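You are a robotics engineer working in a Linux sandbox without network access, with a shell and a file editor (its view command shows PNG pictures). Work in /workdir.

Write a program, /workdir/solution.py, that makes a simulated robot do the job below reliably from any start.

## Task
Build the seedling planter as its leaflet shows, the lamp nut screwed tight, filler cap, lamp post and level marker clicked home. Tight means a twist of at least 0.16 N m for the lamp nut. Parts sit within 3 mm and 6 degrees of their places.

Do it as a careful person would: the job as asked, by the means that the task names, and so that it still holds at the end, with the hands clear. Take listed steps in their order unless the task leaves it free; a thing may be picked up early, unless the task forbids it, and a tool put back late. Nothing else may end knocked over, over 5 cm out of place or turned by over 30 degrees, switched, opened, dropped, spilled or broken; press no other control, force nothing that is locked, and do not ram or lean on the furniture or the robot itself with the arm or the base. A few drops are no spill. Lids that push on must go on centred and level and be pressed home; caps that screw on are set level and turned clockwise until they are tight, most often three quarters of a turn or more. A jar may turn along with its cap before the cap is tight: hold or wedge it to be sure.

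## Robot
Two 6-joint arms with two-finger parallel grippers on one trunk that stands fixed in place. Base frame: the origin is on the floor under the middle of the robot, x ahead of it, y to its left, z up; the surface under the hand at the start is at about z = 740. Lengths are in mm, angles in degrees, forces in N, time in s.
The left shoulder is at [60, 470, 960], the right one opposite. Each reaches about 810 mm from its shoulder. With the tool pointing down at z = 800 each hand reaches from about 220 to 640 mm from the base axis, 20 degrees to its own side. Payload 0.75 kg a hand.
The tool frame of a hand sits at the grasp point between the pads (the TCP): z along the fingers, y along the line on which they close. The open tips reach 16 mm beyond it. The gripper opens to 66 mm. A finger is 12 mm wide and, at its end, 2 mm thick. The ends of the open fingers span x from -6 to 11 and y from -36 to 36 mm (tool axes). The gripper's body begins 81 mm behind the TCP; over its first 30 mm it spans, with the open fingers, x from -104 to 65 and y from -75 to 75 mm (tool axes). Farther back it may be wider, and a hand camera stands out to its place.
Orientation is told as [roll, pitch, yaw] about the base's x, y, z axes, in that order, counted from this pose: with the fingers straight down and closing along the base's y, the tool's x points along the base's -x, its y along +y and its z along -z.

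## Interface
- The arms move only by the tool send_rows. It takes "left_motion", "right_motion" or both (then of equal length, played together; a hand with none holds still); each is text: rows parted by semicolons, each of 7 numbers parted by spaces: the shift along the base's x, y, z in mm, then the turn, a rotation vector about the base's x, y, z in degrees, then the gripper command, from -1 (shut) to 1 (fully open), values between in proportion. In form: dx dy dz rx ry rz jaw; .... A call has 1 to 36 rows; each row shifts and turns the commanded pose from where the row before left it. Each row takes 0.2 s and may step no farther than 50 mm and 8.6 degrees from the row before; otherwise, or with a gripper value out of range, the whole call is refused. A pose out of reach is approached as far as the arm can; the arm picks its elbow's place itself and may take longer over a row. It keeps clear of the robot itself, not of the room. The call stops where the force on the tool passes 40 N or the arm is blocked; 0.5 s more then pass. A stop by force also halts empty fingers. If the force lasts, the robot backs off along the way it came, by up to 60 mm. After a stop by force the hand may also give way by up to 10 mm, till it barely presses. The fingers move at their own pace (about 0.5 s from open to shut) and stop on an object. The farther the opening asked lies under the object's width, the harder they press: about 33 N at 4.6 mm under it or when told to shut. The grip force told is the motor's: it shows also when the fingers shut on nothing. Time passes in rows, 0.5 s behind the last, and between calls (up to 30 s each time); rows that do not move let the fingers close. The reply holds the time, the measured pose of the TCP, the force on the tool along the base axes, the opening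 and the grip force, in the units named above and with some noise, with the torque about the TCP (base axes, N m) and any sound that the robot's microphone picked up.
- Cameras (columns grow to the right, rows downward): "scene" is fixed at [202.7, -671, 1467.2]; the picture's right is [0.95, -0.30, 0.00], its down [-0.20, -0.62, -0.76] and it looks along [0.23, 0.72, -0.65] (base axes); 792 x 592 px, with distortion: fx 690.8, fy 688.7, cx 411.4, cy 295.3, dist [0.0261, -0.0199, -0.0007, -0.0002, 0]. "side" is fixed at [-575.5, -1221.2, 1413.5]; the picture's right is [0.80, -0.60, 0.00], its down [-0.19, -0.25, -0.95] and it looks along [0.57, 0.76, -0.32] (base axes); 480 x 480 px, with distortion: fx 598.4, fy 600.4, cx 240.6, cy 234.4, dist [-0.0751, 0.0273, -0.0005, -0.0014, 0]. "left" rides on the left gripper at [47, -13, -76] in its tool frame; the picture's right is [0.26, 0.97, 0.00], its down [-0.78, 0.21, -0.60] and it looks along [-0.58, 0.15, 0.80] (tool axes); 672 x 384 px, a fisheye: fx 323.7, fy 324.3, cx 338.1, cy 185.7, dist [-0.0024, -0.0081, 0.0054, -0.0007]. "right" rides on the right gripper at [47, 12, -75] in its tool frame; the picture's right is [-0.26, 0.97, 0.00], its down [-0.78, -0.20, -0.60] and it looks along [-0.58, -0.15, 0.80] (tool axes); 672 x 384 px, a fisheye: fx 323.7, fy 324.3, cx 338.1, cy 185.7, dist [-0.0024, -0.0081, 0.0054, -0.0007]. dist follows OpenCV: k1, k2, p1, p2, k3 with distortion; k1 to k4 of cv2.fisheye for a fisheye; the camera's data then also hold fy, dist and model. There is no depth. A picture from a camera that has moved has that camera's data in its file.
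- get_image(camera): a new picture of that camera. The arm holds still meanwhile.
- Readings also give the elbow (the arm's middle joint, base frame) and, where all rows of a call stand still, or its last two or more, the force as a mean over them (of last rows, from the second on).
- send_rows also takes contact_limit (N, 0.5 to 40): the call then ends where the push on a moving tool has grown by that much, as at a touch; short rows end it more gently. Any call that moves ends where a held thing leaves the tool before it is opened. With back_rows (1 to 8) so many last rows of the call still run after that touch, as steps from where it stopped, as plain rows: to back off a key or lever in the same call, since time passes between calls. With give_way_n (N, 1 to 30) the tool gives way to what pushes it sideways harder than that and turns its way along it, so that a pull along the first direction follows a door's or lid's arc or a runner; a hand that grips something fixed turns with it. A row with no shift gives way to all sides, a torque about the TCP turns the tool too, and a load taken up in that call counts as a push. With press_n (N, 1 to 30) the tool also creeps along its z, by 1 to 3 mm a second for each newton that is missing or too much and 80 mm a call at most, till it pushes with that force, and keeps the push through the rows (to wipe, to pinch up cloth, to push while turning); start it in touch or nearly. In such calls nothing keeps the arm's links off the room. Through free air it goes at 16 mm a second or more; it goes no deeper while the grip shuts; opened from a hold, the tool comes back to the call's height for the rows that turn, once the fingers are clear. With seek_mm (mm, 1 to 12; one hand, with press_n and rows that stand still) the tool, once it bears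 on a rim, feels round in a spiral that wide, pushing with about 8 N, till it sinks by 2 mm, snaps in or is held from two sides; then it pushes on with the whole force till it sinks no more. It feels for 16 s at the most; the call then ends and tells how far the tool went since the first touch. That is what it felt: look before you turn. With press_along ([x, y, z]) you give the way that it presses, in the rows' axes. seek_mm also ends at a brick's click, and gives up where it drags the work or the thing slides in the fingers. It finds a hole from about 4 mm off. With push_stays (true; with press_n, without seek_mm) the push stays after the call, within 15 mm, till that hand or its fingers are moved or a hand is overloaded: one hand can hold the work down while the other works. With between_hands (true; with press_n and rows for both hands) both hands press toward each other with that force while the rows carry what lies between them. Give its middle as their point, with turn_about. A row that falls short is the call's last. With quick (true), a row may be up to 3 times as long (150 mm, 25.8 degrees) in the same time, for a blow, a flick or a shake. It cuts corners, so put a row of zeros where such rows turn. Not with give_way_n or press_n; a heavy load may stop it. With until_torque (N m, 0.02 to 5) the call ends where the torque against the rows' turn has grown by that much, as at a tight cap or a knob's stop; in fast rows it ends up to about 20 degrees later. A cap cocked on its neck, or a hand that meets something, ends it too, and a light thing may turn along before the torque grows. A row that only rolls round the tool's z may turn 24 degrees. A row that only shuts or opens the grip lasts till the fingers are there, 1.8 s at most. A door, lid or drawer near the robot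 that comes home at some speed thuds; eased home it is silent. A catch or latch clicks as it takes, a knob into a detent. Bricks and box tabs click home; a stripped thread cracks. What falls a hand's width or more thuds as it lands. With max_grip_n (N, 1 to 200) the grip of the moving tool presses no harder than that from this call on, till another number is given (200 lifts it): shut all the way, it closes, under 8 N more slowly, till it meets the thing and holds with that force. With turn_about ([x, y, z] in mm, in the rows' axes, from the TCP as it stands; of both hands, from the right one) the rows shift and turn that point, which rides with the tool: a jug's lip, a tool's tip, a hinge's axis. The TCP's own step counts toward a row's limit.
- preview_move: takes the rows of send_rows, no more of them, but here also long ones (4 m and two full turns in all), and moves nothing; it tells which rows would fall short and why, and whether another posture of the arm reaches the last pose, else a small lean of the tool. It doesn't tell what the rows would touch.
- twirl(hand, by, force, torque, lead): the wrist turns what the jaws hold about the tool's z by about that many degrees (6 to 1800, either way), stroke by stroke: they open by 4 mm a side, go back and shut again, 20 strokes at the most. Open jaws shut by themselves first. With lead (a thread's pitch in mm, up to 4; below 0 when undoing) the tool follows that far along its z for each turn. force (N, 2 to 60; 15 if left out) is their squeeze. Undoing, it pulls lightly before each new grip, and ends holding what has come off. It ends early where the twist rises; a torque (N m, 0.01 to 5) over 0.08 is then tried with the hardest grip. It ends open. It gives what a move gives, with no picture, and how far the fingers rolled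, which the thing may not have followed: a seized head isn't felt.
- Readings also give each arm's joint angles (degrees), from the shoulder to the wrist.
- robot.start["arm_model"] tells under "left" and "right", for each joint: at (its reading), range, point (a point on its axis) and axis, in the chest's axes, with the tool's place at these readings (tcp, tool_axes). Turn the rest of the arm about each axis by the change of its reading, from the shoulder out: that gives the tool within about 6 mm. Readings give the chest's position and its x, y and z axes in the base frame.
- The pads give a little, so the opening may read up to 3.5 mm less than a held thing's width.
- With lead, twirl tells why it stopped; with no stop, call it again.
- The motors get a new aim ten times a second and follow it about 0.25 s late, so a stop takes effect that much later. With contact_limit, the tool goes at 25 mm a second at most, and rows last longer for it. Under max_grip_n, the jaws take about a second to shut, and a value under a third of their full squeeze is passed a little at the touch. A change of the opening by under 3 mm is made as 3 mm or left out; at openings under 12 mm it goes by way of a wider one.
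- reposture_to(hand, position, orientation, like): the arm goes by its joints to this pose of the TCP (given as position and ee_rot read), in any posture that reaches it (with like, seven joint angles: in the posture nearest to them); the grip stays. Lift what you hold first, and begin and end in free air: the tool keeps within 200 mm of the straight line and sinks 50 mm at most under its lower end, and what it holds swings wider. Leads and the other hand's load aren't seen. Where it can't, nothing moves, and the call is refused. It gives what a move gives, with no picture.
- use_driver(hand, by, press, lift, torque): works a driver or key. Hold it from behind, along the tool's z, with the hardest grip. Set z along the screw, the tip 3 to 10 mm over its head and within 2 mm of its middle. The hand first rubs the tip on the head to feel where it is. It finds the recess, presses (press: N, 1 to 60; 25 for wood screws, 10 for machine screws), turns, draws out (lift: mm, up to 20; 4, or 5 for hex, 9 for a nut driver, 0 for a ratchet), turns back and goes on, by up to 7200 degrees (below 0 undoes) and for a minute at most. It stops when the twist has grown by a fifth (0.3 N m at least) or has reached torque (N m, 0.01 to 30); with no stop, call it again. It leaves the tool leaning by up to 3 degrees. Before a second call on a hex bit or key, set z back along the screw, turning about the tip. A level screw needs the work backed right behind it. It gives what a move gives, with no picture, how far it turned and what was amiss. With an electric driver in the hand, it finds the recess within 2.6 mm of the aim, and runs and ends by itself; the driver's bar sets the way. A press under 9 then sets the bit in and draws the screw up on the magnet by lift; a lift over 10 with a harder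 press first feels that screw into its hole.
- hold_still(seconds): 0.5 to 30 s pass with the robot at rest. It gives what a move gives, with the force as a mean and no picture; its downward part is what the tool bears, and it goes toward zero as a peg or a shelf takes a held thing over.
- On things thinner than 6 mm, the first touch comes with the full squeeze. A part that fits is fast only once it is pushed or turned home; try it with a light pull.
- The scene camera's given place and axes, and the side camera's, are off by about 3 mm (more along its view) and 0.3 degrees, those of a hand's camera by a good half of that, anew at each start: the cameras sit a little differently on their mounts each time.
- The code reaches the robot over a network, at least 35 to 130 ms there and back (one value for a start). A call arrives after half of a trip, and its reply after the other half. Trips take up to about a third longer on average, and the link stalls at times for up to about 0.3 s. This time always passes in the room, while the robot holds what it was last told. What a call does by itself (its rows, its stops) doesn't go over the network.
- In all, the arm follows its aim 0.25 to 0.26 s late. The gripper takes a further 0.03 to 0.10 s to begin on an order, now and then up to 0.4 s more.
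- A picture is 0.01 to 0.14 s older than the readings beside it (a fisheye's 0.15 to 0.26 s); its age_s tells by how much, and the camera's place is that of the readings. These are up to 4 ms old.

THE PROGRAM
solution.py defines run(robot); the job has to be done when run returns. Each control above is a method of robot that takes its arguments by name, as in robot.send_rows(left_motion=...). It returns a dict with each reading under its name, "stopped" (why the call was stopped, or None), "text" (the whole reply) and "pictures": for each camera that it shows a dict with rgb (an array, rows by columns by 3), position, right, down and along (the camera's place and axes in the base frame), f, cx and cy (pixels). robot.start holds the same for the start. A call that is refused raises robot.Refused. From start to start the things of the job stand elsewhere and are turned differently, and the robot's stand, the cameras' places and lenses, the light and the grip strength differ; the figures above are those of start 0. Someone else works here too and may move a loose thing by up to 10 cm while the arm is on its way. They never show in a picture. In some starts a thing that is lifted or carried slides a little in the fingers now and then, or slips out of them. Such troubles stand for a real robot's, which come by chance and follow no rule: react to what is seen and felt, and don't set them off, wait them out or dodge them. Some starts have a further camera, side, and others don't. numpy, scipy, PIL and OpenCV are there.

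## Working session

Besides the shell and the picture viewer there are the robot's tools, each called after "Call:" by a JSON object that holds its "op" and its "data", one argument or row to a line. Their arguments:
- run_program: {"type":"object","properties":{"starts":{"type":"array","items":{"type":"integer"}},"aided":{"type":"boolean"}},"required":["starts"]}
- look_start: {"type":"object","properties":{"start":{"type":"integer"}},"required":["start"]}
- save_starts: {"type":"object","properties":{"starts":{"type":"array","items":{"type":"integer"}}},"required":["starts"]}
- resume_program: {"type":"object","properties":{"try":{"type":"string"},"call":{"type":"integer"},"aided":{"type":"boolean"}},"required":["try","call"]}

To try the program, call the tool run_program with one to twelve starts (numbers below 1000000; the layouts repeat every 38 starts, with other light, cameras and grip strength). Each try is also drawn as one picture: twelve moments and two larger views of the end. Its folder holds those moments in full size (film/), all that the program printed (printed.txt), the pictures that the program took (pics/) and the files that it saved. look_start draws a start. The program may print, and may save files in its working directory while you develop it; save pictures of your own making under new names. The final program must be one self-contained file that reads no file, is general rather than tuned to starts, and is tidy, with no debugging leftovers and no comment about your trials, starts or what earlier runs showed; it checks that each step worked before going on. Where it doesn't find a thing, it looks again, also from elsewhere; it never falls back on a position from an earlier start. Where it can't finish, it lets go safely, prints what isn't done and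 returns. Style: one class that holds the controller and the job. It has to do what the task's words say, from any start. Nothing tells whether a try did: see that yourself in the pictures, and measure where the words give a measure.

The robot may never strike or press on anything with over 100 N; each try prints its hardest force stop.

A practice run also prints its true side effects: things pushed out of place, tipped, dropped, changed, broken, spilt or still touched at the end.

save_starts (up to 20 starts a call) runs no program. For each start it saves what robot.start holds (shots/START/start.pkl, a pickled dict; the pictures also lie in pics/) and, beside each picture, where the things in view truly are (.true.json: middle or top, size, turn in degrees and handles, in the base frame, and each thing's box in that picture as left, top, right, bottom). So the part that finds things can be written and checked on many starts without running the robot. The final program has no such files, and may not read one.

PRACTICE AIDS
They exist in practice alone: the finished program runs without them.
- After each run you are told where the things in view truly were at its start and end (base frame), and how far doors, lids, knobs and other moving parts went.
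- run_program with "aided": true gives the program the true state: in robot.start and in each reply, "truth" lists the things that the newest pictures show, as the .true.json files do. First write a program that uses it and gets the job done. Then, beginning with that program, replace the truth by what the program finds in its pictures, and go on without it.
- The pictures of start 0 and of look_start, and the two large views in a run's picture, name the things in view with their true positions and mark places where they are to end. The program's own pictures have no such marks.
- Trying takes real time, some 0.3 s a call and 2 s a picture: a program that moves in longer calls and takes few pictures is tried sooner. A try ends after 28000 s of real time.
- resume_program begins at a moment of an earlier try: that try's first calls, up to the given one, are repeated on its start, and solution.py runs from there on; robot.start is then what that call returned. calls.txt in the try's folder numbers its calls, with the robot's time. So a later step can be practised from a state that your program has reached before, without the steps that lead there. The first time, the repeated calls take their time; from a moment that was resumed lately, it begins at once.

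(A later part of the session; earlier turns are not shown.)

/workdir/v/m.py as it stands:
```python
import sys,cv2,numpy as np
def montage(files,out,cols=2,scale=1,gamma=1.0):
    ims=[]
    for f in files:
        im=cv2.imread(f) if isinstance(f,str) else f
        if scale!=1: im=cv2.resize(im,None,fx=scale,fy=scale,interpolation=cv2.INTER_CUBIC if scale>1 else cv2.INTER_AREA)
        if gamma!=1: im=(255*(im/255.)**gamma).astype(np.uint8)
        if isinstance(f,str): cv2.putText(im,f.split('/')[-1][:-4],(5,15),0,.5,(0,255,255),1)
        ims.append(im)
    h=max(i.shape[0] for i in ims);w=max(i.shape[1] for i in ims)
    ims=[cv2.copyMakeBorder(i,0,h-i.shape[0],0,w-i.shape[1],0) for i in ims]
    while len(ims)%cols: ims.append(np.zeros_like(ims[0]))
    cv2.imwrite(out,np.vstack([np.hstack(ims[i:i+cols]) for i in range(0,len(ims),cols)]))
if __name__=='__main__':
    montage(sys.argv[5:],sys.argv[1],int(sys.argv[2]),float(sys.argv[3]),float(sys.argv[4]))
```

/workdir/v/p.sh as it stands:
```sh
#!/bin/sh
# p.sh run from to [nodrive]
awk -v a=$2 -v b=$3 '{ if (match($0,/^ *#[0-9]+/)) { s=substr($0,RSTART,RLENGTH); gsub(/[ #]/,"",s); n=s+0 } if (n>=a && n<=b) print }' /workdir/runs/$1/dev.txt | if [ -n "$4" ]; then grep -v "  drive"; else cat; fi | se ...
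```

Call:
{"op": "run_program", "data": {
  "starts": [139,140,141,142,143,144,145,146,147,148,149,150],
  "aided": true
}}

```text
start 139: the program ran to its end; ended at 1049 s after 618 calls; force stops 0; side effects: none; picture: runs/051_start139/film.png
truly, at the start (base frame, mm): planter trough middle [583.0, 47.0, 771.0], turned -98.0 degrees; water pump middle [366.0, 60.0, 765.0], turned -109.0 degrees; level float middle [436.0, 63.0, 782.0], turned -100.0 degrees; planter deck middle [557.0, 292.0, 757.0], turned 1.0 degrees; net pot middle [343.0, 330.0, 760.0], turned -106.0 degrees; seedling plug middle [327.0, 470.0, 770.0], turned -102.0 degrees; grow dome middle [304.0, -288.0, 760.0], turned -80.0 degrees; net pot middle [455.0, 408.0, 760.0], turned -82.0 degrees; seedling plug middle [465.0, 467.0, 770.0], turned -62.0 degrees; grow dome middle [448.0, -375.0, 760.0], turned -100.0 degrees; net pot middle [567.0, 395.0, 760.0], turned -85.0 degrees; seedling plug middle [534.0, 481.0, 770.0], turned 17.0 degrees; grow dome middle [595.0, -382.0, 760.0], turned -63.0 degrees; net pot middle [656.0, 405.0, 760.0], turned -91.0 degrees; seedling plug middle [620.0, 474.0, 770.0], turned 87.0 degrees; grow dome middle [673.0, -396.0, 760.0], turned -114.0 degrees
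truly, at the end (base frame, mm): planter trough middle [395.0, -2.0, 771.0], turned 178.0 degrees; water pump middle [440.0, -14.0, 771.0], turned 178.0 degrees; level float middle [289.0, -10.0, 788.0], turned -100.0 degrees; planter deck middle [395.0, 16.0, 813.0], turned 178.0 degrees; net pot middle [290.0, 41.0, 794.0], turned -107.0 degrees; seedling plug middle [289.0, 42.0, 806.0], turned -104.0 degrees; grow dome middle [290.0, 42.0, 826.0], turned -81.0 degrees; net pot middle [360.0, 37.0, 794.0], turned -79.0 degrees; seedling plug middle [359.0, 37.0, 806.0], turned -56.0 degrees; grow dome middle [359.0, 37.0, 826.0], turned -101.0 degrees; net pot middle [430.0, 36.0, 794.0], turned -87.0 degrees; seedling plug middle [430.0, 35.0, 806.0], turned 15.0 degrees; grow dome middle [429.0, 35.0, 826.0], turned -64.0 degrees; net pot middle [500.0, 34.0, 794.0], turned -107.0 degrees; seedling plug middle [500.0, 34.0, 806.0], turned 41.0 degrees; grow dome middle [500.0, 34.0, 826.0], turned -116.0 degrees
Trouble: the trough is not where it was.
The planter is built.

start 140: the program ran to its end; ended at 1047 s after 600 calls; force stops 0; side effects: none; picture: runs/051_start140/film.png
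truly, at the start (base frame, mm): planter trough middle [571.0, 50.0, 771.0], turned -88.0 degrees; water pump middle [437.0, 171.0, 765.0], turned -64.0 degrees; level float middle [434.0, 82.0, 782.0], turned -113.0 degrees; planter deck middle [540.0, 278.0, 757.0], turned -1.0 degrees; net pot middle [428.0, 428.0, 760.0], turned -54.0 degrees; seedling plug middle [339.0, 387.0, 770.0], turned -108.0 degrees; grow dome middle [306.0, -230.0, 760.0], turned -128.0 degrees; net pot middle [509.0, 434.0, 760.0], turned -115.0 degrees; seedling plug middle [499.0, 506.0, 770.0], turned -65.0 degrees; grow dome middle [523.0, -387.0, 760.0], turned -116.0 degrees; net pot middle [587.0, 382.0, 760.0], turned -74.0 degrees; seedling plug middle [596.0, 457.0, 770.0], turned 1.0 degrees; grow dome middle [604.0, -388.0, 760.0], turned -77.0 degrees; net pot middle [732.0, 351.0, 760.0], turned -94.0 degrees; seedling plug middle [676.0, 512.0, 770.0], turned 51.0 degrees; grow dome middle [778.0, -311.0, 760.0], turned -115.0 degrees
truly, at the end (base frame, mm): planter trough middle [400.0, 8.0, 771.0], turned -180.0 degrees; water pump middle [445.0, -1.0, 771.0], turned 0.0 degrees; level float middle [295.0, -3.0, 788.0], turned -112.0 degrees; planter deck middle [400.0, 26.0, 813.0], turned -180.0 degrees; net pot middle [294.0, 48.0, 794.0], turned -45.0 degrees; seedling plug middle [294.0, 47.0, 806.0], turned -99.0 degrees; grow dome middle [294.0, 47.0, 826.0], turned -128.0 degrees; net pot middle [366.0, 47.0, 794.0], turned -116.0 degrees; seedling plug middle [366.0, 47.0, 806.0], turned -69.0 degrees; grow dome middle [366.0, 47.0, 826.0], turned -116.0 degrees; net pot middle [434.0, 47.0, 794.0], turned -75.0 degrees; seedling plug middle [434.0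, 47.0, 806.0], turned 1.0 degrees; grow dome middle [434.0, 47.0, 826.0], turned -76.0 degrees; net pot middle [506.0, 48.0, 794.0], turned -94.0 degrees; seedling plug middle [506.0, 48.0, 806.0], turned 67.0 degrees; grow dome middle [507.0, 48.0, 826.0], turned -25.0 degrees
The planter is built.

start 141: the program ran to its end; ended at 1074 s after 606 calls; force stops 0; side effects: none; picture: runs/051_start141/film.png
truly, at the start (base frame, mm): planter trough middle [571.0, 62.0, 771.0], turned -91.0 degrees; water pump middle [374.0, 120.0, 765.0], turned -82.0 degrees; level float middle [432.0, 61.0, 782.0], turned -79.0 degrees; planter deck middle [541.0, 293.0, 757.0], turned -4.0 degrees; net pot middle [423.0, 442.0, 760.0], turned -100.0 degrees; seedling plug middle [334.0, 349.0, 770.0], turned -117.0 degrees; grow dome middle [317.0, -360.0, 760.0], turned -70.0 degrees; net pot middle [503.0, 414.0, 760.0], turned -104.0 degrees; seedling plug middle [499.0, 489.0, 770.0], turned -54.0 degrees; grow dome middle [513.0, -368.0, 760.0], turned -74.0 degrees; net pot middle [578.0, 440.0, 760.0], turned -90.0 degrees; seedling plug middle [582.0, 517.0, 770.0], turned 4.0 degrees; grow dome middle [566.0, -299.0, 760.0], turned -89.0 degrees; net pot middle [773.0, 356.0, 760.0], turned -117.0 degrees; seedling plug middle [775.0, 447.0, 770.0], turned 26.0 degrees; grow dome middle [759.0, -306.0, 760.0], turned -126.0 degrees
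truly, at the end (base frame, mm): planter trough middle [399.0, 6.0, 771.0], turned 180.0 degrees; water pump middle [445.0, -4.0, 771.0], turned -1.0 degrees; level float middle [294.0, -6.0, 788.0], turned -76.0 degrees; planter deck middle [400.0, 24.0, 813.0], turned 180.0 degrees; net pot middle [296.0, 47.0, 794.0], turned -104.0 degrees; seedling plug middle [296.0, 47.0, 806.0], turned -121.0 degrees; grow dome middle [296.0, 47.0, 826.0], turned -70.0 degrees; net pot middle [364.0, 45.0, 794.0], turned -105.0 degrees; seedling plug middle [364.0, 45.0, 806.0], turned -54.0 degrees; grow dome middle [364.0, 46.0, 826.0], turned -74.0 degrees; net pot middle [434.0, 46.0, 794.0], turned -91.0 degrees; seedling plug middle [434.0, 45.0, 806.0], turned 4.0 degrees; grow dome middle [435.0, 46.0, 826.0], turned -60.0 degrees; net pot middle [504.0, 45.0, 794.0], turned 135.0 degrees; seedling plug middle [504.0, 45.0, 806.0], turned 23.0 degrees; grow dome middle [504.0, 44.0, 826.0], turned -36.0 degrees
The planter is built.

start 142: the program ran to its end; ended at 1104 s after 633 calls; force stops 0; side effects: none; picture: runs/051_start142/film.png
truly, at the start (base frame, mm): planter trough middle [569.0, 41.0, 771.0], turned -91.0 degrees; water pump middle [346.0, 86.0, 765.0], turned -117.0 degrees; level float middle [420.0, 58.0, 782.0], turned -109.0 degrees; planter deck middle [539.0, 279.0, 757.0], turned -5.0 degrees; net pot middle [382.0, 401.0, 760.0], turned -70.0 degrees; seedling plug middle [322.0, 357.0, 770.0], turned -99.0 degrees; grow dome middle [324.0, -352.0, 760.0], turned -98.0 degrees; net pot middle [507.0, 398.0, 760.0], turned -127.0 degrees; seedling plug middle [522.0, 465.0, 770.0], turned -60.0 degrees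; grow dome middle [486.0, -409.0, 760.0], turned -85.0 degrees; net pot middle [581.0, 400.0, 760.0], turned -75.0 degrees; seedling plug middle [575.0, 467.0, 770.0], turned 4.0 degrees; grow dome middle [693.0, -242.0, 760.0], turned -90.0 degrees; net pot middle [777.0, 395.0, 760.0], turned -75.0 degrees; seedling plug middle [736.0, 479.0, 770.0], turned 78.0 degrees; grow dome middle [649.0, -382.0, 760.0], turned -87.0 degrees
truly, at the end (base frame, mm): planter trough middle [402.0, 7.0, 771.0], turned -177.0 degrees; water pump middle [448.0, -1.0, 771.0], turned 3.0 degrees; level float middle [298.0, -11.0, 788.0], turned -105.0 degrees; planter deck middle [401.0, 25.0, 813.0], turned -177.0 degrees; net pot middle [294.0, 40.0, 794.0], turned -72.0 degrees; seedling plug middle [294.0, 40.0, 806.0], turned -98.0 degrees; grow dome middle [294.0, 40.0, 826.0], turned -95.0 degrees; net pot middle [365.0, 45.0, 794.0], turned -127.0 degrees; seedling plug middle [365.0, 45.0, 806.0], turned -59.0 degrees; grow dome middle [365.0, 46.0, 826.0], turned -82.0 degrees; net pot middle [435.0, 48.0, 794.0], turned -72.0 degrees; seedling plug middle [435.0, 48.0, 806.0], turned 8.0 degrees; grow dome middle [505.0, 53.0, 826.0], turned -41.0 degrees; net pot middle [504.0, 53.0, 794.0], turned -161.0 degrees; seedling plug middle [504.0, 53.0, 806.0], turned 60.0 degrees; grow dome middle [435.0, 48.0, 826.0], turned -86.0 degrees
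The planter is built.

start 143: the program ran to its end; ended at 1039 s after 624 calls; force stops 0; side effects: none; picture: runs/051_start143/film.png
truly, at the start (base frame, mm): planter trough middle [596.0, 40.0, 771.0], turned -84.0 degrees; water pump middle [429.0, 139.0, 765.0], turned -107.0 degrees; level float middle [376.0, 64.0, 782.0], turned -66.0 degrees; planter deck middle [531.0, 286.0, 757.0], turned 3.0 degrees; net pot middle [422.0, 427.0, 760.0], turned -84.0 degrees; seedling plug middle [359.0, 408.0, 770.0], turned -129.0 degrees; grow dome middle [444.0, -420.0, 760.0], turned -80.0 degrees; net pot middle [513.0, 422.0, 760.0], turned -79.0 degrees; seedling plug middle [436.0, 488.0, 770.0], turned -44.0 degrees; grow dome middle [521.0, -384.0, 760.0], turned -85.0 degrees; net pot middle [581.0, 398.0, 760.0], turned -102.0 degrees; seedling plug middle [514.0, 496.0, 770.0], turned -1.0 degrees; grow dome middle [607.0, -375.0, 760.0], turned -85.0 degrees; net pot middle [722.0, 297.0, 760.0], turned -99.0 degrees; seedling plug middle [594.0, 482.0, 770.0], turned 84.0 degrees; grow dome middle [787.0, -361.0, 760.0], turned -81.0 degrees
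truly, at the end (base frame, mm): planter trough middle [399.0, 3.0, 771.0], turned 180.0 degrees; water pump middle [444.0, -7.0, 771.0], turned -1.0 degrees; level float middle [293.0, -8.0, 788.0], turned -66.0 degrees; planter deck middle [398.0, 21.0, 813.0], turned 180.0 degrees; net pot middle [294.0, 44.0, 794.0], turned -81.0 degrees; seedling plug middle [294.0, 44.0, 806.0], turned -128.0 degrees; grow dome middle [294.0, 45.0, 826.0], turned -80.0 degrees; net pot middle [362.0, 43.0, 794.0], turned -75.0 degrees; seedling plug middle [362.0, 43.0, 806.0], turned -42.0 degrees; grow dome middle [363.0, 43.0, 826.0], turned -84.0 degrees; net pot middle [432.0, 42.0, 794.0], turned -107.0 degrees; seedling plug middle [432.0, 42.0, 806.0], turned -6.0 degrees; grow dome middle [433.0, 43.0, 826.0], turned -86.0 degrees; net pot middle [503.0, 43.0, 794.0], turned -130.0 degrees; seedling plug middle [503.0, 43.0, 806.0], turned 84.0 degrees; grow dome middle [504.0, 43.0, 826.0], turned -81.0 degrees
Trouble: the marker has been moved.
The planter is built.

start 144: the program ran to its end; ended at 1020 s after 605 calls; force stops 0; side effects: none; picture: runs/051_start144/film.png
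truly, at the start (base frame, mm): planter trough middle [570.0, 27.0, 771.0], turned -90.0 degrees; water pump middle [366.0, 110.0, 765.0], turned -93.0 degrees; level float middle [435.0, 117.0, 782.0], turned -106.0 degrees; planter deck middle [492.0, 277.0, 757.0], turned -7.0 degrees; net pot middle [436.0, 451.0, 760.0], turned -82.0 degrees; seedling plug middle [341.0, 418.0, 770.0], turned -84.0 degrees; grow dome middle [371.0, -398.0, 760.0], turned -113.0 degrees; net pot middle [521.0, 397.0, 760.0], turned -102.0 degrees; seedling plug middle [503.0, 481.0, 770.0], turned -70.0 degrees; grow dome middle [443.0, -383.0, 760.0], turned -90.0 degrees; net pot middle [603.0, 399.0, 760.0], turned -92.0 degrees; seedling plug middle [571.0, 455.0, 770.0], turned -5.0 degrees; grow dome middle [547.0, -392.0, 760.0], turned -75.0 degrees; net pot middle [782.0, 301.0, 760.0], turned -77.0 degrees; seedling plug middle [734.0, 364.0, 770.0], turned 30.0 degrees; grow dome middle [732.0, -383.0, 760.0], turned -117.0 degrees
truly, at the end (base frame, mm): planter trough middle [396.0, 13.0, 771.0], turned 179.0 degrees; water pump middle [441.0, 2.0, 771.0], turned -1.0 degrees; level float middle [290.0, 2.0, 788.0], turned -105.0 degrees; planter deck middle [395.0, 31.0, 813.0], turned 179.0 degrees; net pot middle [291.0, 55.0, 794.0], turned -78.0 degrees; seedling plug middle [360.0, 52.0, 806.0], turned -85.0 degrees; grow dome middle [291.0, 55.0, 826.0], turned -113.0 degrees; net pot middle [360.0, 52.0, 794.0], turned -106.0 degrees; seedling plug middle [291.0, 55.0, 806.0], turned -66.0 degrees; grow dome middle [361.0, 52.0, 826.0], turned -106.0 degrees; net pot middle [430.0, 54.0, 794.0], turned -95.0 degrees; seedling plug middle [429.0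, 53.0, 806.0], turned -8.0 degrees; grow dome middle [430.0, 54.0, 826.0], turned -94.0 degrees; net pot middle [500.0, 53.0, 794.0], turned 174.0 degrees; seedling plug middle [499.0, 53.0, 806.0], turned -4.0 degrees; grow dome middle [500.0, 52.0, 826.0], turned -118.0 degrees
The planter is built.

start 145: the program ran to its end; ended at 1112 s after 639 calls; force stops 0; side effects: none; picture: runs/051_start145/film.png
truly, at the start (base frame, mm): planter trough middle [584.0, 47.0, 771.0], turned -101.0 degrees; water pump middle [376.0, 103.0, 765.0], turned -105.0 degrees; level float middle [441.0, 74.0, 782.0], turned -111.0 degrees; planter deck middle [552.0, 291.0, 757.0], turned 3.0 degrees; net pot middle [409.0, 423.0, 760.0], turned -68.0 degrees; seedling plug middle [343.0, 402.0, 770.0], turned -69.0 degrees; grow dome middle [448.0, -361.0, 760.0], turned -81.0 degrees; net pot middle [487.0, 394.0, 760.0], turned -85.0 degrees; seedling plug middle [505.0, 454.0, 770.0], turned -13.0 degrees; grow dome middle [518.0, -392.0, 760.0], turned -99.0 degrees; net pot middle [550.0, 398.0, 760.0], turned -98.0 degrees; seedling plug middle [534.0, 507.0, 770.0], turned -3.0 degrees; grow dome middle [594.0, -387.0, 760.0], turned -85.0 degrees; net pot middle [769.0, 349.0, 760.0], turned -68.0 degrees; seedling plug middle [797.0, 462.0, 770.0], turned 91.0 degrees; grow dome middle [767.0, -266.0, 760.0], turned -121.0 degrees
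truly, at the end (base frame, mm): planter trough middle [379.0, 4.0, 771.0], turned 178.0 degrees; level float middle [274.0, -4.0, 788.0], turned -111.0 degrees; planter deck middle [379.0, 22.0, 813.0], turned 178.0 degrees; net pot middle [275.0, 47.0, 794.0], turned -78.0 degrees; seedling plug middle [276.0, 48.0, 806.0], turned -78.0 degrees; grow dome middle [276.0, 48.0, 826.0], turned -84.0 degrees; net pot middle [344.0, 45.0, 794.0], turned -78.0 degrees; seedling plug middle [344.0, 45.0, 806.0], turned -10.0 degrees; grow dome middle [345.0, 45.0, 826.0], turned -101.0 degrees; net pot middle [414.0, 42.0, 794.0], turned -107.0 degrees; seedling plug middle [414.0, 41.0, 806.0], turned -17.0 degrees; grow dome middle [415.0, 42.0, 826.0], turned -87.0 degrees; net pot middle [484.0, 40.0, 794.0], turned -167.0 degrees; seedling plug middle [484.0, 40.0, 806.0], turned 6.0 degrees; grow dome middle [484.0, 40.0, 826.0], turned -50.0 degrees; grow lamp middle [380.0, -2.0, 931.0], turned 177.0 degrees
The planter is built.

start 146: the program ran to its end; ended at 169 s after 95 calls; force stops 0; side effects: none; picture: runs/051_start146/film.png
truly, at the start (base frame, mm): planter trough middle [567.0, 22.0, 771.0], turned -92.0 degrees; water pump middle [440.0, 156.0, 765.0], turned -75.0 degrees; level float middle [425.0, 66.0, 782.0], turned -109.0 degrees; planter deck middle [506.0, 274.0, 757.0], turned -4.0 degrees; net pot middle [423.0, 414.0, 760.0], turned -97.0 degrees; seedling plug middle [543.0, 532.0, 770.0], turned -85.0 degrees; grow dome middle [391.0, -389.0, 760.0], turned -101.0 degrees; net pot middle [523.0, 411.0, 760.0], turned -79.0 degrees; seedling plug middle [466.0, 490.0, 770.0], turned -60.0 degrees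; grow dome middle [473.0, -406.0, 760.0], turned -84.0 degrees; net pot middle [596.0, 410.0, 760.0], turned -113.0 degrees; seedling plug middle [602.0, 497.0, 770.0], turned 35.0 degrees; grow dome middle [580.0, -385.0, 760.0], turned -87.0 degrees; net pot middle [744.0, 351.0, 760.0], turned -107.0 degrees; seedling plug middle [749.0, 452.0, 770.0], turned 95.0 degrees; grow dome middle [678.0, -362.0, 760.0], turned -83.0 degrees
truly, at the end (base frame, mm): planter trough middle [633.0, 29.0, 771.0], turned -92.0 degrees; water pump middle [260.0, 153.0, 765.0], turned -76.0 degrees; level float middle [260.0, 236.0, 782.0], turned -109.0 degrees; planter deck middle [506.0, 274.0, 757.0], turned -4.0 degrees; net pot middle [423.0, 414.0, 760.0], turned -97.0 degrees; seedling plug middle [543.0, 532.0, 770.0], turned -85.0 degrees; grow dome middle [391.0, -389.0, 760.0], turned -101.0 degrees; net pot middle [523.0, 411.0, 760.0], turned -79.0 degrees; seedling plug middle [466.0, 490.0, 770.0], turned -60.0 degrees; grow dome middle [473.0, -406.0, 760.0], turned -84.0 degrees; net pot middle [596.0, 410.0, 760.0], turned -113.0 degrees; seedling plug middle [602.0, 497.0, 770.0], turned 35.0 degrees; grow dome middle [580.0, -385.0, 760.0], turned -87.0 degrees; net pot middle [744.0, 351.0, 760.0], turned -107.0 degrees; seedling plug middle [749.0, 452.0, 770.0], turned 95.0 degrees; grow dome middle [678.0, -362.0, 760.0], turned -83.0 degrees
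Trouble: the trough is not where it was.
Trouble: no way to tow the trough.
Trouble: no way to tow the trough.
Trouble: no way to tow the trough.
Trouble: no way to tow the trough.
Trouble: no way to tow the trough.
Not done: fetch the trough, fit the pump, fit the float, fit the deck, fit the marker, fit the cap,

start 147: the program ran to its end; ended at 1182 s after 677 calls; force stops 0; side effects: none; picture: runs/051_start147/film.png
truly, at the start (base frame, mm): planter trough middle [566.0, 63.0, 771.0], turned -89.0 degrees; water pump middle [378.0, 141.0, 765.0], turned -63.0 degrees; level float middle [433.0, 126.0, 782.0], turned -70.0 degrees; planter deck middle [551.0, 298.0, 757.0], turned 0.0 degrees; net pot middle [351.0, 379.0, 760.0], turned -102.0 degrees; seedling plug middle [394.0, 485.0, 770.0], turned -73.0 degrees; grow dome middle [370.0, -355.0, 760.0], turned -82.0 degrees; net pot middle [469.0, 439.0, 760.0], turned -73.0 degrees; seedling plug middle [535.0, 518.0, 770.0], turned -25.0 degrees; grow dome middle [518.0, -362.0, 760.0], turned -95.0 degrees; net pot middle [580.0, 405.0, 760.0], turned -108.0 degrees; seedling plug middle [589.0, 481.0, 770.0], turned 1.0 degrees; grow dome middle [584.0, -404.0, 760.0], turned -93.0 degrees; net pot middle [727.0, 401.0, 760.0], turned -106.0 degrees; seedling plug middle [725.0, 466.0, 770.0], turned 37.0 degrees; grow dome middle [752.0, -261.0, 760.0], turned -125.0 degrees
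truly, at the end (base frame, mm): planter trough middle [401.0, 7.0, 771.0], turned 179.0 degrees; water pump middle [446.0, -4.0, 771.0], turned -1.0 degrees; level float middle [295.0, -3.0, 788.0], turned -70.0 degrees; planter deck middle [402.0, 24.0, 813.0], turned 179.0 degrees; net pot middle [297.0, 48.0, 794.0], turned -106.0 degrees; seedling plug middle [297.0, 47.0, 806.0], turned -68.0 degrees; grow dome middle [297.0, 48.0, 826.0], turned -83.0 degrees; net pot middle [366.0, 46.0, 794.0], turned -76.0 degrees; seedling plug middle [365.0, 46.0, 806.0], turned -27.0 degrees; grow dome middle [366.0, 46.0, 826.0], turned -114.0 degrees; net pot middle [438.0, 47.0, 794.0], turned -106.0 degrees; seedling plug middle [437.0, 47.0, 806.0], turned 4.0 degrees; grow dome middle [438.0, 47.0, 826.0], turned -94.0 degrees; net pot middle [507.0, 44.0, 794.0], turned 179.0 degrees; seedling plug middle [507.0, 44.0, 806.0], turned 37.0 degrees; grow dome middle [507.0, 44.0, 826.0], turned -60.0 degrees
Trouble: the trough is not seen.
The planter is built.

start 148: the program ran to its end; ended at 1016 s after 556 calls; force stops 0; side effects: none; picture: runs/051_start148/film.png
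truly, at the start (base frame, mm): planter trough middle [567.0, 61.0, 771.0], turned -87.0 degrees; water pump middle [343.0, 64.0, 765.0], turned -80.0 degrees; level float middle [433.0, 100.0, 782.0], turned -71.0 degrees; planter deck middle [522.0, 293.0, 757.0], turned -3.0 degrees; net pot middle [410.0, 418.0, 760.0], turned -79.0 degrees; seedling plug middle [328.0, 444.0, 770.0], turned -87.0 degrees; grow dome middle [327.0, -373.0, 760.0], turned -69.0 degrees; net pot middle [527.0, 413.0, 760.0], turned -83.0 degrees; seedling plug middle [532.0, 480.0, 770.0], turned -52.0 degrees; grow dome middle [447.0, -377.0, 760.0], turned -114.0 degrees; net pot middle [597.0, 441.0, 760.0], turned -89.0 degrees; seedling plug middle [607.0, 513.0, 770.0], turned -18.0 degrees; grow dome middle [545.0, -361.0, 760.0], turned -124.0 degrees; net pot middle [695.0, 440.0, 760.0], turned -98.0 degrees; seedling plug middle [666.0, 495.0, 770.0], turned 84.0 degrees; grow dome middle [743.0, -325.0, 760.0], turned -102.0 degrees
truly, at the end (base frame, mm): planter trough middle [398.0, 11.0, 771.0], turned 179.0 degrees; water pump middle [443.0, 0.0, 771.0], turned -1.0 degrees; level float middle [293.0, 0.0, 788.0], turned -73.0 degrees; planter deck middle [397.0, 29.0, 813.0], turned 179.0 degrees; net pot middle [293.0, 51.0, 794.0], turned -76.0 degrees; seedling plug middle [293.0, 52.0, 806.0], turned -84.0 degrees; grow dome middle [293.0, 52.0, 826.0], turned -69.0 degrees; net pot middle [362.0, 50.0, 794.0], turned -76.0 degrees; seedling plug middle [362.0, 51.0, 806.0], turned -48.0 degrees; grow dome middle [363.0, 51.0, 826.0], turned -130.0 degrees; net pot middle [432.0, 51.0, 794.0], turned -87.0 degrees; seedling plug middle [431.0, 50.0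, 806.0], turned -16.0 degrees; grow dome middle [432.0, 51.0, 826.0], turned -125.0 degrees; net pot middle [502.0, 50.0, 794.0], turned -114.0 degrees; seedling plug middle [502.0, 50.0, 806.0], turned 98.0 degrees; grow dome middle [503.0, 50.0, 826.0], turned -86.0 degrees
Trouble: the dome has been moved.
Trouble: the head slipped out.
Traceback (most recent call last):
Traceback (most recent call last):

start 149: the program ran to its end; ended at 1131 s after 666 calls; force stops 0; side effects: none; picture: runs/051_start149/film.png
truly, at the start (base frame, mm): planter trough middle [611.0, 43.0, 771.0], turned -92.0 degrees; water pump middle [458.0, 136.0, 765.0], turned -67.0 degrees; level float middle [485.0, -27.0, 782.0], turned -70.0 degrees; planter deck middle [500.0, 284.0, 757.0], turned -6.0 degrees; net pot middle [405.0, 402.0, 760.0], turned -93.0 degrees; seedling plug middle [298.0, 359.0, 770.0], turned -98.0 degrees; grow dome middle [408.0, -382.0, 760.0], turned -87.0 degrees; net pot middle [507.0, 410.0, 760.0], turned -84.0 degrees; seedling plug middle [425.0, 460.0, 770.0], turned -26.0 degrees; grow dome middle [504.0, -394.0, 760.0], turned -108.0 degrees; net pot middle [587.0, 400.0, 760.0], turned -90.0 degrees; seedling plug middle [564.0, 458.0, 770.0], turned 19.0 degrees; grow dome middle [607.0, -383.0, 760.0], turned -104.0 degrees; net pot middle [650.0, 410.0, 760.0], turned -104.0 degrees; seedling plug middle [761.0, 419.0, 770.0], turned 72.0 degrees; grow dome middle [747.0, -268.0, 760.0], turned -83.0 degrees
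truly, at the end (base frame, mm): planter trough middle [401.0, 3.0, 771.0], turned -179.0 degrees; water pump middle [446.0, -7.0, 771.0], turned 1.0 degrees; level float middle [295.0, -11.0, 788.0], turned -74.0 degrees; planter deck middle [400.0, 21.0, 813.0], turned -179.0 degrees; net pot middle [294.0, 40.0, 794.0], turned -99.0 degrees; seedling plug middle [294.0, 41.0, 806.0], turned -104.0 degrees; grow dome middle [294.0, 40.0, 826.0], turned -86.0 degrees; net pot middle [364.0, 41.0, 794.0], turned -84.0 degrees; seedling plug middle [364.0, 41.0, 806.0], turned -29.0 degrees; grow dome middle [364.0, 40.0, 826.0], turned -107.0 degrees; net pot middle [434.0, 43.0, 794.0], turned -87.0 degrees; seedling plug middle [434.0, 43.0, 806.0], turned 20.0 degrees; grow dome middle [434.0, 43.0, 826.0], turned -102.0 degrees; net pot middle [506.0, 44.0, 794.0], turned -112.0 degrees; seedling plug middle [506.0, 44.0, 806.0], turned 69.0 degrees; grow dome middle [506.0, 45.0, 826.0], turned -27.0 degrees
The planter is built.

start 150: the program ran to its end; ended at 1055 s after 611 calls; force stops 0; side effects: none; picture: runs/051_start150/film.png
truly, at the start (base frame, mm): planter trough middle [571.0, 43.0, 771.0], turned -82.0 degrees; water pump middle [363.0, 102.0, 765.0], turned -71.0 degrees; level float middle [415.0, 143.0, 782.0], turned -75.0 degrees; planter deck middle [544.0, 279.0, 757.0], turned 2.0 degrees; net pot middle [301.0, 346.0, 760.0], turned -94.0 degrees; seedling plug middle [379.0, 482.0, 770.0], turned -70.0 degrees; grow dome middle [324.0, -360.0, 760.0], turned -91.0 degrees; net pot middle [480.0, 413.0, 760.0], turned -100.0 degrees; seedling plug middle [434.0, 487.0, 770.0], turned -64.0 degrees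; grow dome middle [519.0, -410.0, 760.0], turned -95.0 degrees; net pot middle [564.0, 410.0, 760.0], turned -96.0 degrees; seedling plug middle [717.0, 490.0, 770.0], turned -2.0 degrees; grow dome middle [606.0, -388.0, 760.0], turned -84.0 degrees; net pot middle [659.0, 405.0, 760.0], turned -63.0 degrees; seedling plug middle [543.0, 472.0, 770.0], turned 57.0 degrees; grow dome middle [716.0, -397.0, 760.0], turned -74.0 degrees
truly, at the end (base frame, mm): planter trough middle [382.0, -1.0, 771.0], turned 180.0 degrees; water pump middle [428.0, -11.0, 771.0], turned 0.0 degrees; level float middle [277.0, -12.0, 788.0], turned -76.0 degrees; planter deck middle [382.0, 17.0, 813.0], turned 180.0 degrees; net pot middle [277.0, 40.0, 794.0], turned -96.0 degrees; seedling plug middle [277.0, 39.0, 806.0], turned -73.0 degrees; grow dome middle [277.0, 40.0, 826.0], turned -90.0 degrees; net pot middle [346.0, 39.0, 794.0], turned -100.0 degrees; seedling plug middle [346.0, 39.0, 806.0], turned -65.0 degrees; grow dome middle [347.0, 39.0, 826.0], turned -95.0 degrees; net pot middle [416.0, 39.0, 794.0], turned -95.0 degrees; seedling plug middle [486.0, 39.0, 806.0], turned -19.0 degrees; grow dome middle [416.0, 39.0, 826.0], turned -84.0 degrees; net pot middle [487.0, 38.0, 794.0], turned -95.0 degrees; seedling plug middle [417.0, 39.0, 806.0], turned 58.0 degrees; grow dome middle [486.0, 39.0, 826.0], turned -73.0 degrees
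The planter is built.
```

```bash
cd /workdir; W=190 v/p.sh 051_start146 60 100 1 | head -40; echo; W=190 v/p.sh 051_start148 490 560 1 | head -70; ls runs/051_start146/ck* runs/051_start148/ck* | tail -8
```

```text
#60 look r cap[0.97/0.91/58] d=[0.3 -0.1 0. 0. -0. 0.]
#66 grip 0 gap 31.6 F 24.7
#68 look r cap[1.00/0.84/39] d=[0.1 -1. -0.2 -0.4 -0.2 -0.]
#68 SET DOWN cap (302.0,-120.0,740.0 y0.0 l0.0)
#70 look r cap[] d=[0.9 0.4 -0.7 0.1 -0.2 0.]
#72 grip 50 gap 49.7 F 0.0
#73 PICK marker (418.5,-67.1,740.3 y0.0 l0.0) right cost 0.0 tilt 0 [49. 51. -22. -3. 63. -148.]
#75 look r marker[0.92/0.86/48] d=[0.1 -0.3 0. -0. -0. 0.]
#82 grip 0 gap 15.1 F 25.1
#84 look r marker[0.95/0.66/22] d=[1.5 -0.8 0.3 0.2 -1. -0.]
#84 SET DOWN marker (262.0,-180.0,740.0 y0.0 l0.0)
#86 look r marker[] d=[-0.1 0.8 0.5 0.1 -0.1 0.]
#88 grip 33 gap 33.2 F 0.2
#89 PICK trough (553.7,27.9,739.6 y-91.7 l0.1) right cost 0.2 tilt 10 [39. 57. -41. -10. 68. 40.]
#91 look r !trough[0.12/-0.04/137] d=[0. 0. 0. 0. 0. 0.]
Trouble: the trough is not where it was.
#93 look r trough[0.97/0.85/246] d=[-8.4 65.6 0.2 -0. -0. 0.] +trough(620,34)[0.97/0.85/246]
Trouble: no way to tow the trough.
Trouble: no way to tow the trough.
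Trouble: no way to tow the trough.
Trouble: no way to tow the trough.
Trouble: no way to tow the trough.
Not done: fetch the trough, fit the pump, fit the float, fit the deck, fit the marker, fit the cap, fit the pot, fit the pot, fit the pot, fit the pot, fit the plug, fit the plug, fit the pl
#95 CHECKPOINT end t=169 real 303
trough(619.5,34.3,740.2 y-91.7 l0.0); deck(508.7,276.7,739.8 y-4.1 l0.1); head(509.8,-295.8,739.9 y-177.1 l0.1); post(692.6,-292.7,740.0 y0.4 l0.1); pump(263.5,158.8,740.0 y105.2 l0.0); pot(
left off [0.35 0.39 -0.93 0.19 -0.23 1.02] sag [0. 0. 0.02 -0.01 0.02 0.] shift [-3.17 1.68 -0.31] lag [-0.08 -0.15 -0.08 -0.6 -0.24 -0.3 0.13 1.1 0.28 0.07 0.11 0.15]
right off [-0.58 0.41 -1. 2.74 -0.68 2.12] sag [0. -0.03 0. 0.21 -0.22 0.] shift [-0.39 -1.81 -1.23] lag [-0.08 -0.16 -0.06 -0.4 -0.24 -0.3 0.13 1.11 0.33 0.09 0.15 0.11]

#490 look r post[0.79/0.61/90] d=[-0.3 -1.2 0.3 -0.5 -0. -0.2]
#492 look r post[0.87/0.90/89] d=[0.4 0.3 1.9 0.1 -0.2 0.1] trough[0.58/0.48/48] d=[0.4 -0.4 0. 0. 0. -0.1] deck[1.00/0.94/42] d=[0.7 -0.4 0.4 0.1 -0.1 -0.1]
#498 look r post[0.82/0.92/88] d=[-1.1 0.9 0.4 0.3 0.2 -0.] trough[0.56/0.47/48] d=[-0.1 0.1 0. -0. -0. 0.] deck[1.00/0.96/44] d=[-0. 0.1 0.1 0. -0. -0.]
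#498 miss post [1.6 -0.3 22.1 -0.1 -0.2 0.1]
 #499 send_rows ['heard: snap']
#501 grip 25 gap 25.0 F 0.1
#503 look r post[0.88/0.64/82] d=[0.1 0.2 0.1 0.1 -0.1 -0.2] trough[0.52/0.43/48] d=[-0. -0. 0. 0. -0. -0.] deck[1.00/0.93/46] d=[0. -0. -0. 0. -0. -0.]
#503 miss post [0.1 0.2 0.1 0.1 -0.1 -0.2]
#503 CHECKPOINT fit_in head t=901 real 1427
#503 PICK head (494.9,-282.5,739.8 y-174.1 l0.1) right cost 0.2 tilt 10 [18. 41. -2. 16. 52. -81.]
#505 look r head[0.99/0.77/141] d=[-0.1 0.5 -0. 0. -0. -0.]
#510 grip 0 gap 27.4 F 32.5
#512 look r head[0.99/0.82/71] d=[0.2 0.2 -1. 0.3 -0.3 0.4]
 #513 send_rows STOP stopped in row 8 (right hand): the held thing left the tool; the commanded pose is now the measured one []
#513 miss head [-97.1 211.9 -181.3 -0. 0.1 6.7]
Trouble: the head slipped out.
#515 look r !head[0.15/0.12/185] d=[0. 0. 0. 0. 0. 0.]
#517 look r !head[0.17/0.13/151] d=[0. 0. 0. 0. 0. 0.]
#519 look r !head[0.08/0.05/207] d=[0. 0. 0. 0. 0. 0.]
#521 look r !head[0.07/-0.00/107] d=[0. 0. 0. 0. 0. 0.]
#523 look r !head[0.01/-0.06/149] d=[0. 0. 0. 0. 0. 0.]
#525 look r !head[0.00/-0.00/109] d=[0. 0. 0. 0. 0. 0.]
#527 look r !head[0.09/0.10/140] d=[0. 0. 0. 0. 0. 0.]
#529 look r !head[] d=[0. 0. 0. 0. 0. 0.]
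#531 look r !head[] d=[0. 0. 0. 0. 0. 0.]
#534 look l !head[0.02/-0.01/47] d=[0. 0. 0. 0. 0. 0.]
#537 look r !head[0.12/0.09/229] d=[0. 0. 0. 0. 0. 0.]
#539 look r !head[0.02/-0.02/176] d=[0. 0. 0. 0. 0. 0.]
#542 look l !head[0.15/0.02/144] d=[0. 0. 0. 0. 0. 0.]
#544 look l !head[0.10/0.05/60] d=[0. 0. 0. 0. 0. 0.]
#546 look l !head[] d=[0. 0. 0. 0. 0. 0.]
#548 look l !head[] d=[0. 0. 0. 0. 0. 0.]
#550 look l !head[] d=[0. 0. 0. 0. 0. 0.]
#552 look l !head[] d=[0. 0. 0. 0. 0. 0.]
#554 look l !head[] d=[0. 0. 0. 0. 0. 0.]
#556 look l !head[] d=[0. 0. 0. 0. 0. 0.]
Traceback (most recent call last):
 File "/workdir/devrun.py", line 57, in find
 try: return super().find(t,*a)
 ~~~~~~~~~~~~^^^^^^
 File "/workdir/planter.py", line 1451, in find
 raise Trouble('the %s is not to be found' % thing.name)
planter.Trouble: the head is not to be found

During handling of the above exception, another exception occurred:

Traceback (most recent call last):
 File "/workdir/devrun.py", line 115, in guard
 try: f()
 ~^^
 File "/workdir/planter.py", line 1947, in build
 self.insist(*steps[0][1:])
 ~~~~~~~~~~~^^^^^^^^^^^^^^^
 File "/workdir/devrun.py", line 70, in insist
 return super().insist(step,*a)
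 ~~~~~~~~~~~~~~^^^^^^^^^
 File "/workdir/planter.py", line 1927, in insist
 return step(*arguments)
 File "/workdir/planter.py", line 1839, in fit_in
 self.find_missing(*loose)
 ~~~~~~~~~~~~~~~~~^^^^^^^^
 File "/workdir/planter.py", line 1456, in find_missing
 self.find(thing)
 ~~~~~~~~~^^^^^^^
 File "/workdir/devrun.py", line 59, in find
 if 'not to be found' in str(e): raise RuntimeError(str(e))
 ^^^^^^^^^^^^^^^^^^^^^^^^^^
RuntimeError: the head is not to be found
#556 CHECKPOINT end t=1016 real 1575
trough(398.8,25.9,740.1 y179.1 l0.1); deck(398.2,25.6,796.1 y179.1 l0.3); head(491.6,-265.5,740.0 y-174.2 l0.0); post(397.5,-52.5,766.5 y179.0 l0.1); pump(443.7,-2.7,746.2 y178.6 l0.3); pot(
runs/051_start148/ck_366.pkl
runs/051_start148/ck_386.pkl
runs/051_start148/ck_408.pkl
runs/051_start148/ck_430.pkl
runs/051_start148/ck_450.pkl
runs/051_start148/ck_482.pkl
runs/051_start148/ck_503.pkl
runs/051_start148/ck_556.pkl
```

```bash
cd /workdir; ls runs/051_start148/film; python v/m.py v/a.png 2 1 1 runs/051_start148/film/10*.png runs/051_start148/film/11*.png runs/051_start146/film/00*.png runs/051_start146/film/11*.png
```

```text
00_0s.png
01_40s.png
02_72s.png
03_119s.png
04_178s.png
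05_225s.png
06_324s.png
07_403s.png
08_560s.png
09_789s.png
10_876s.png
11_1016s.png
```

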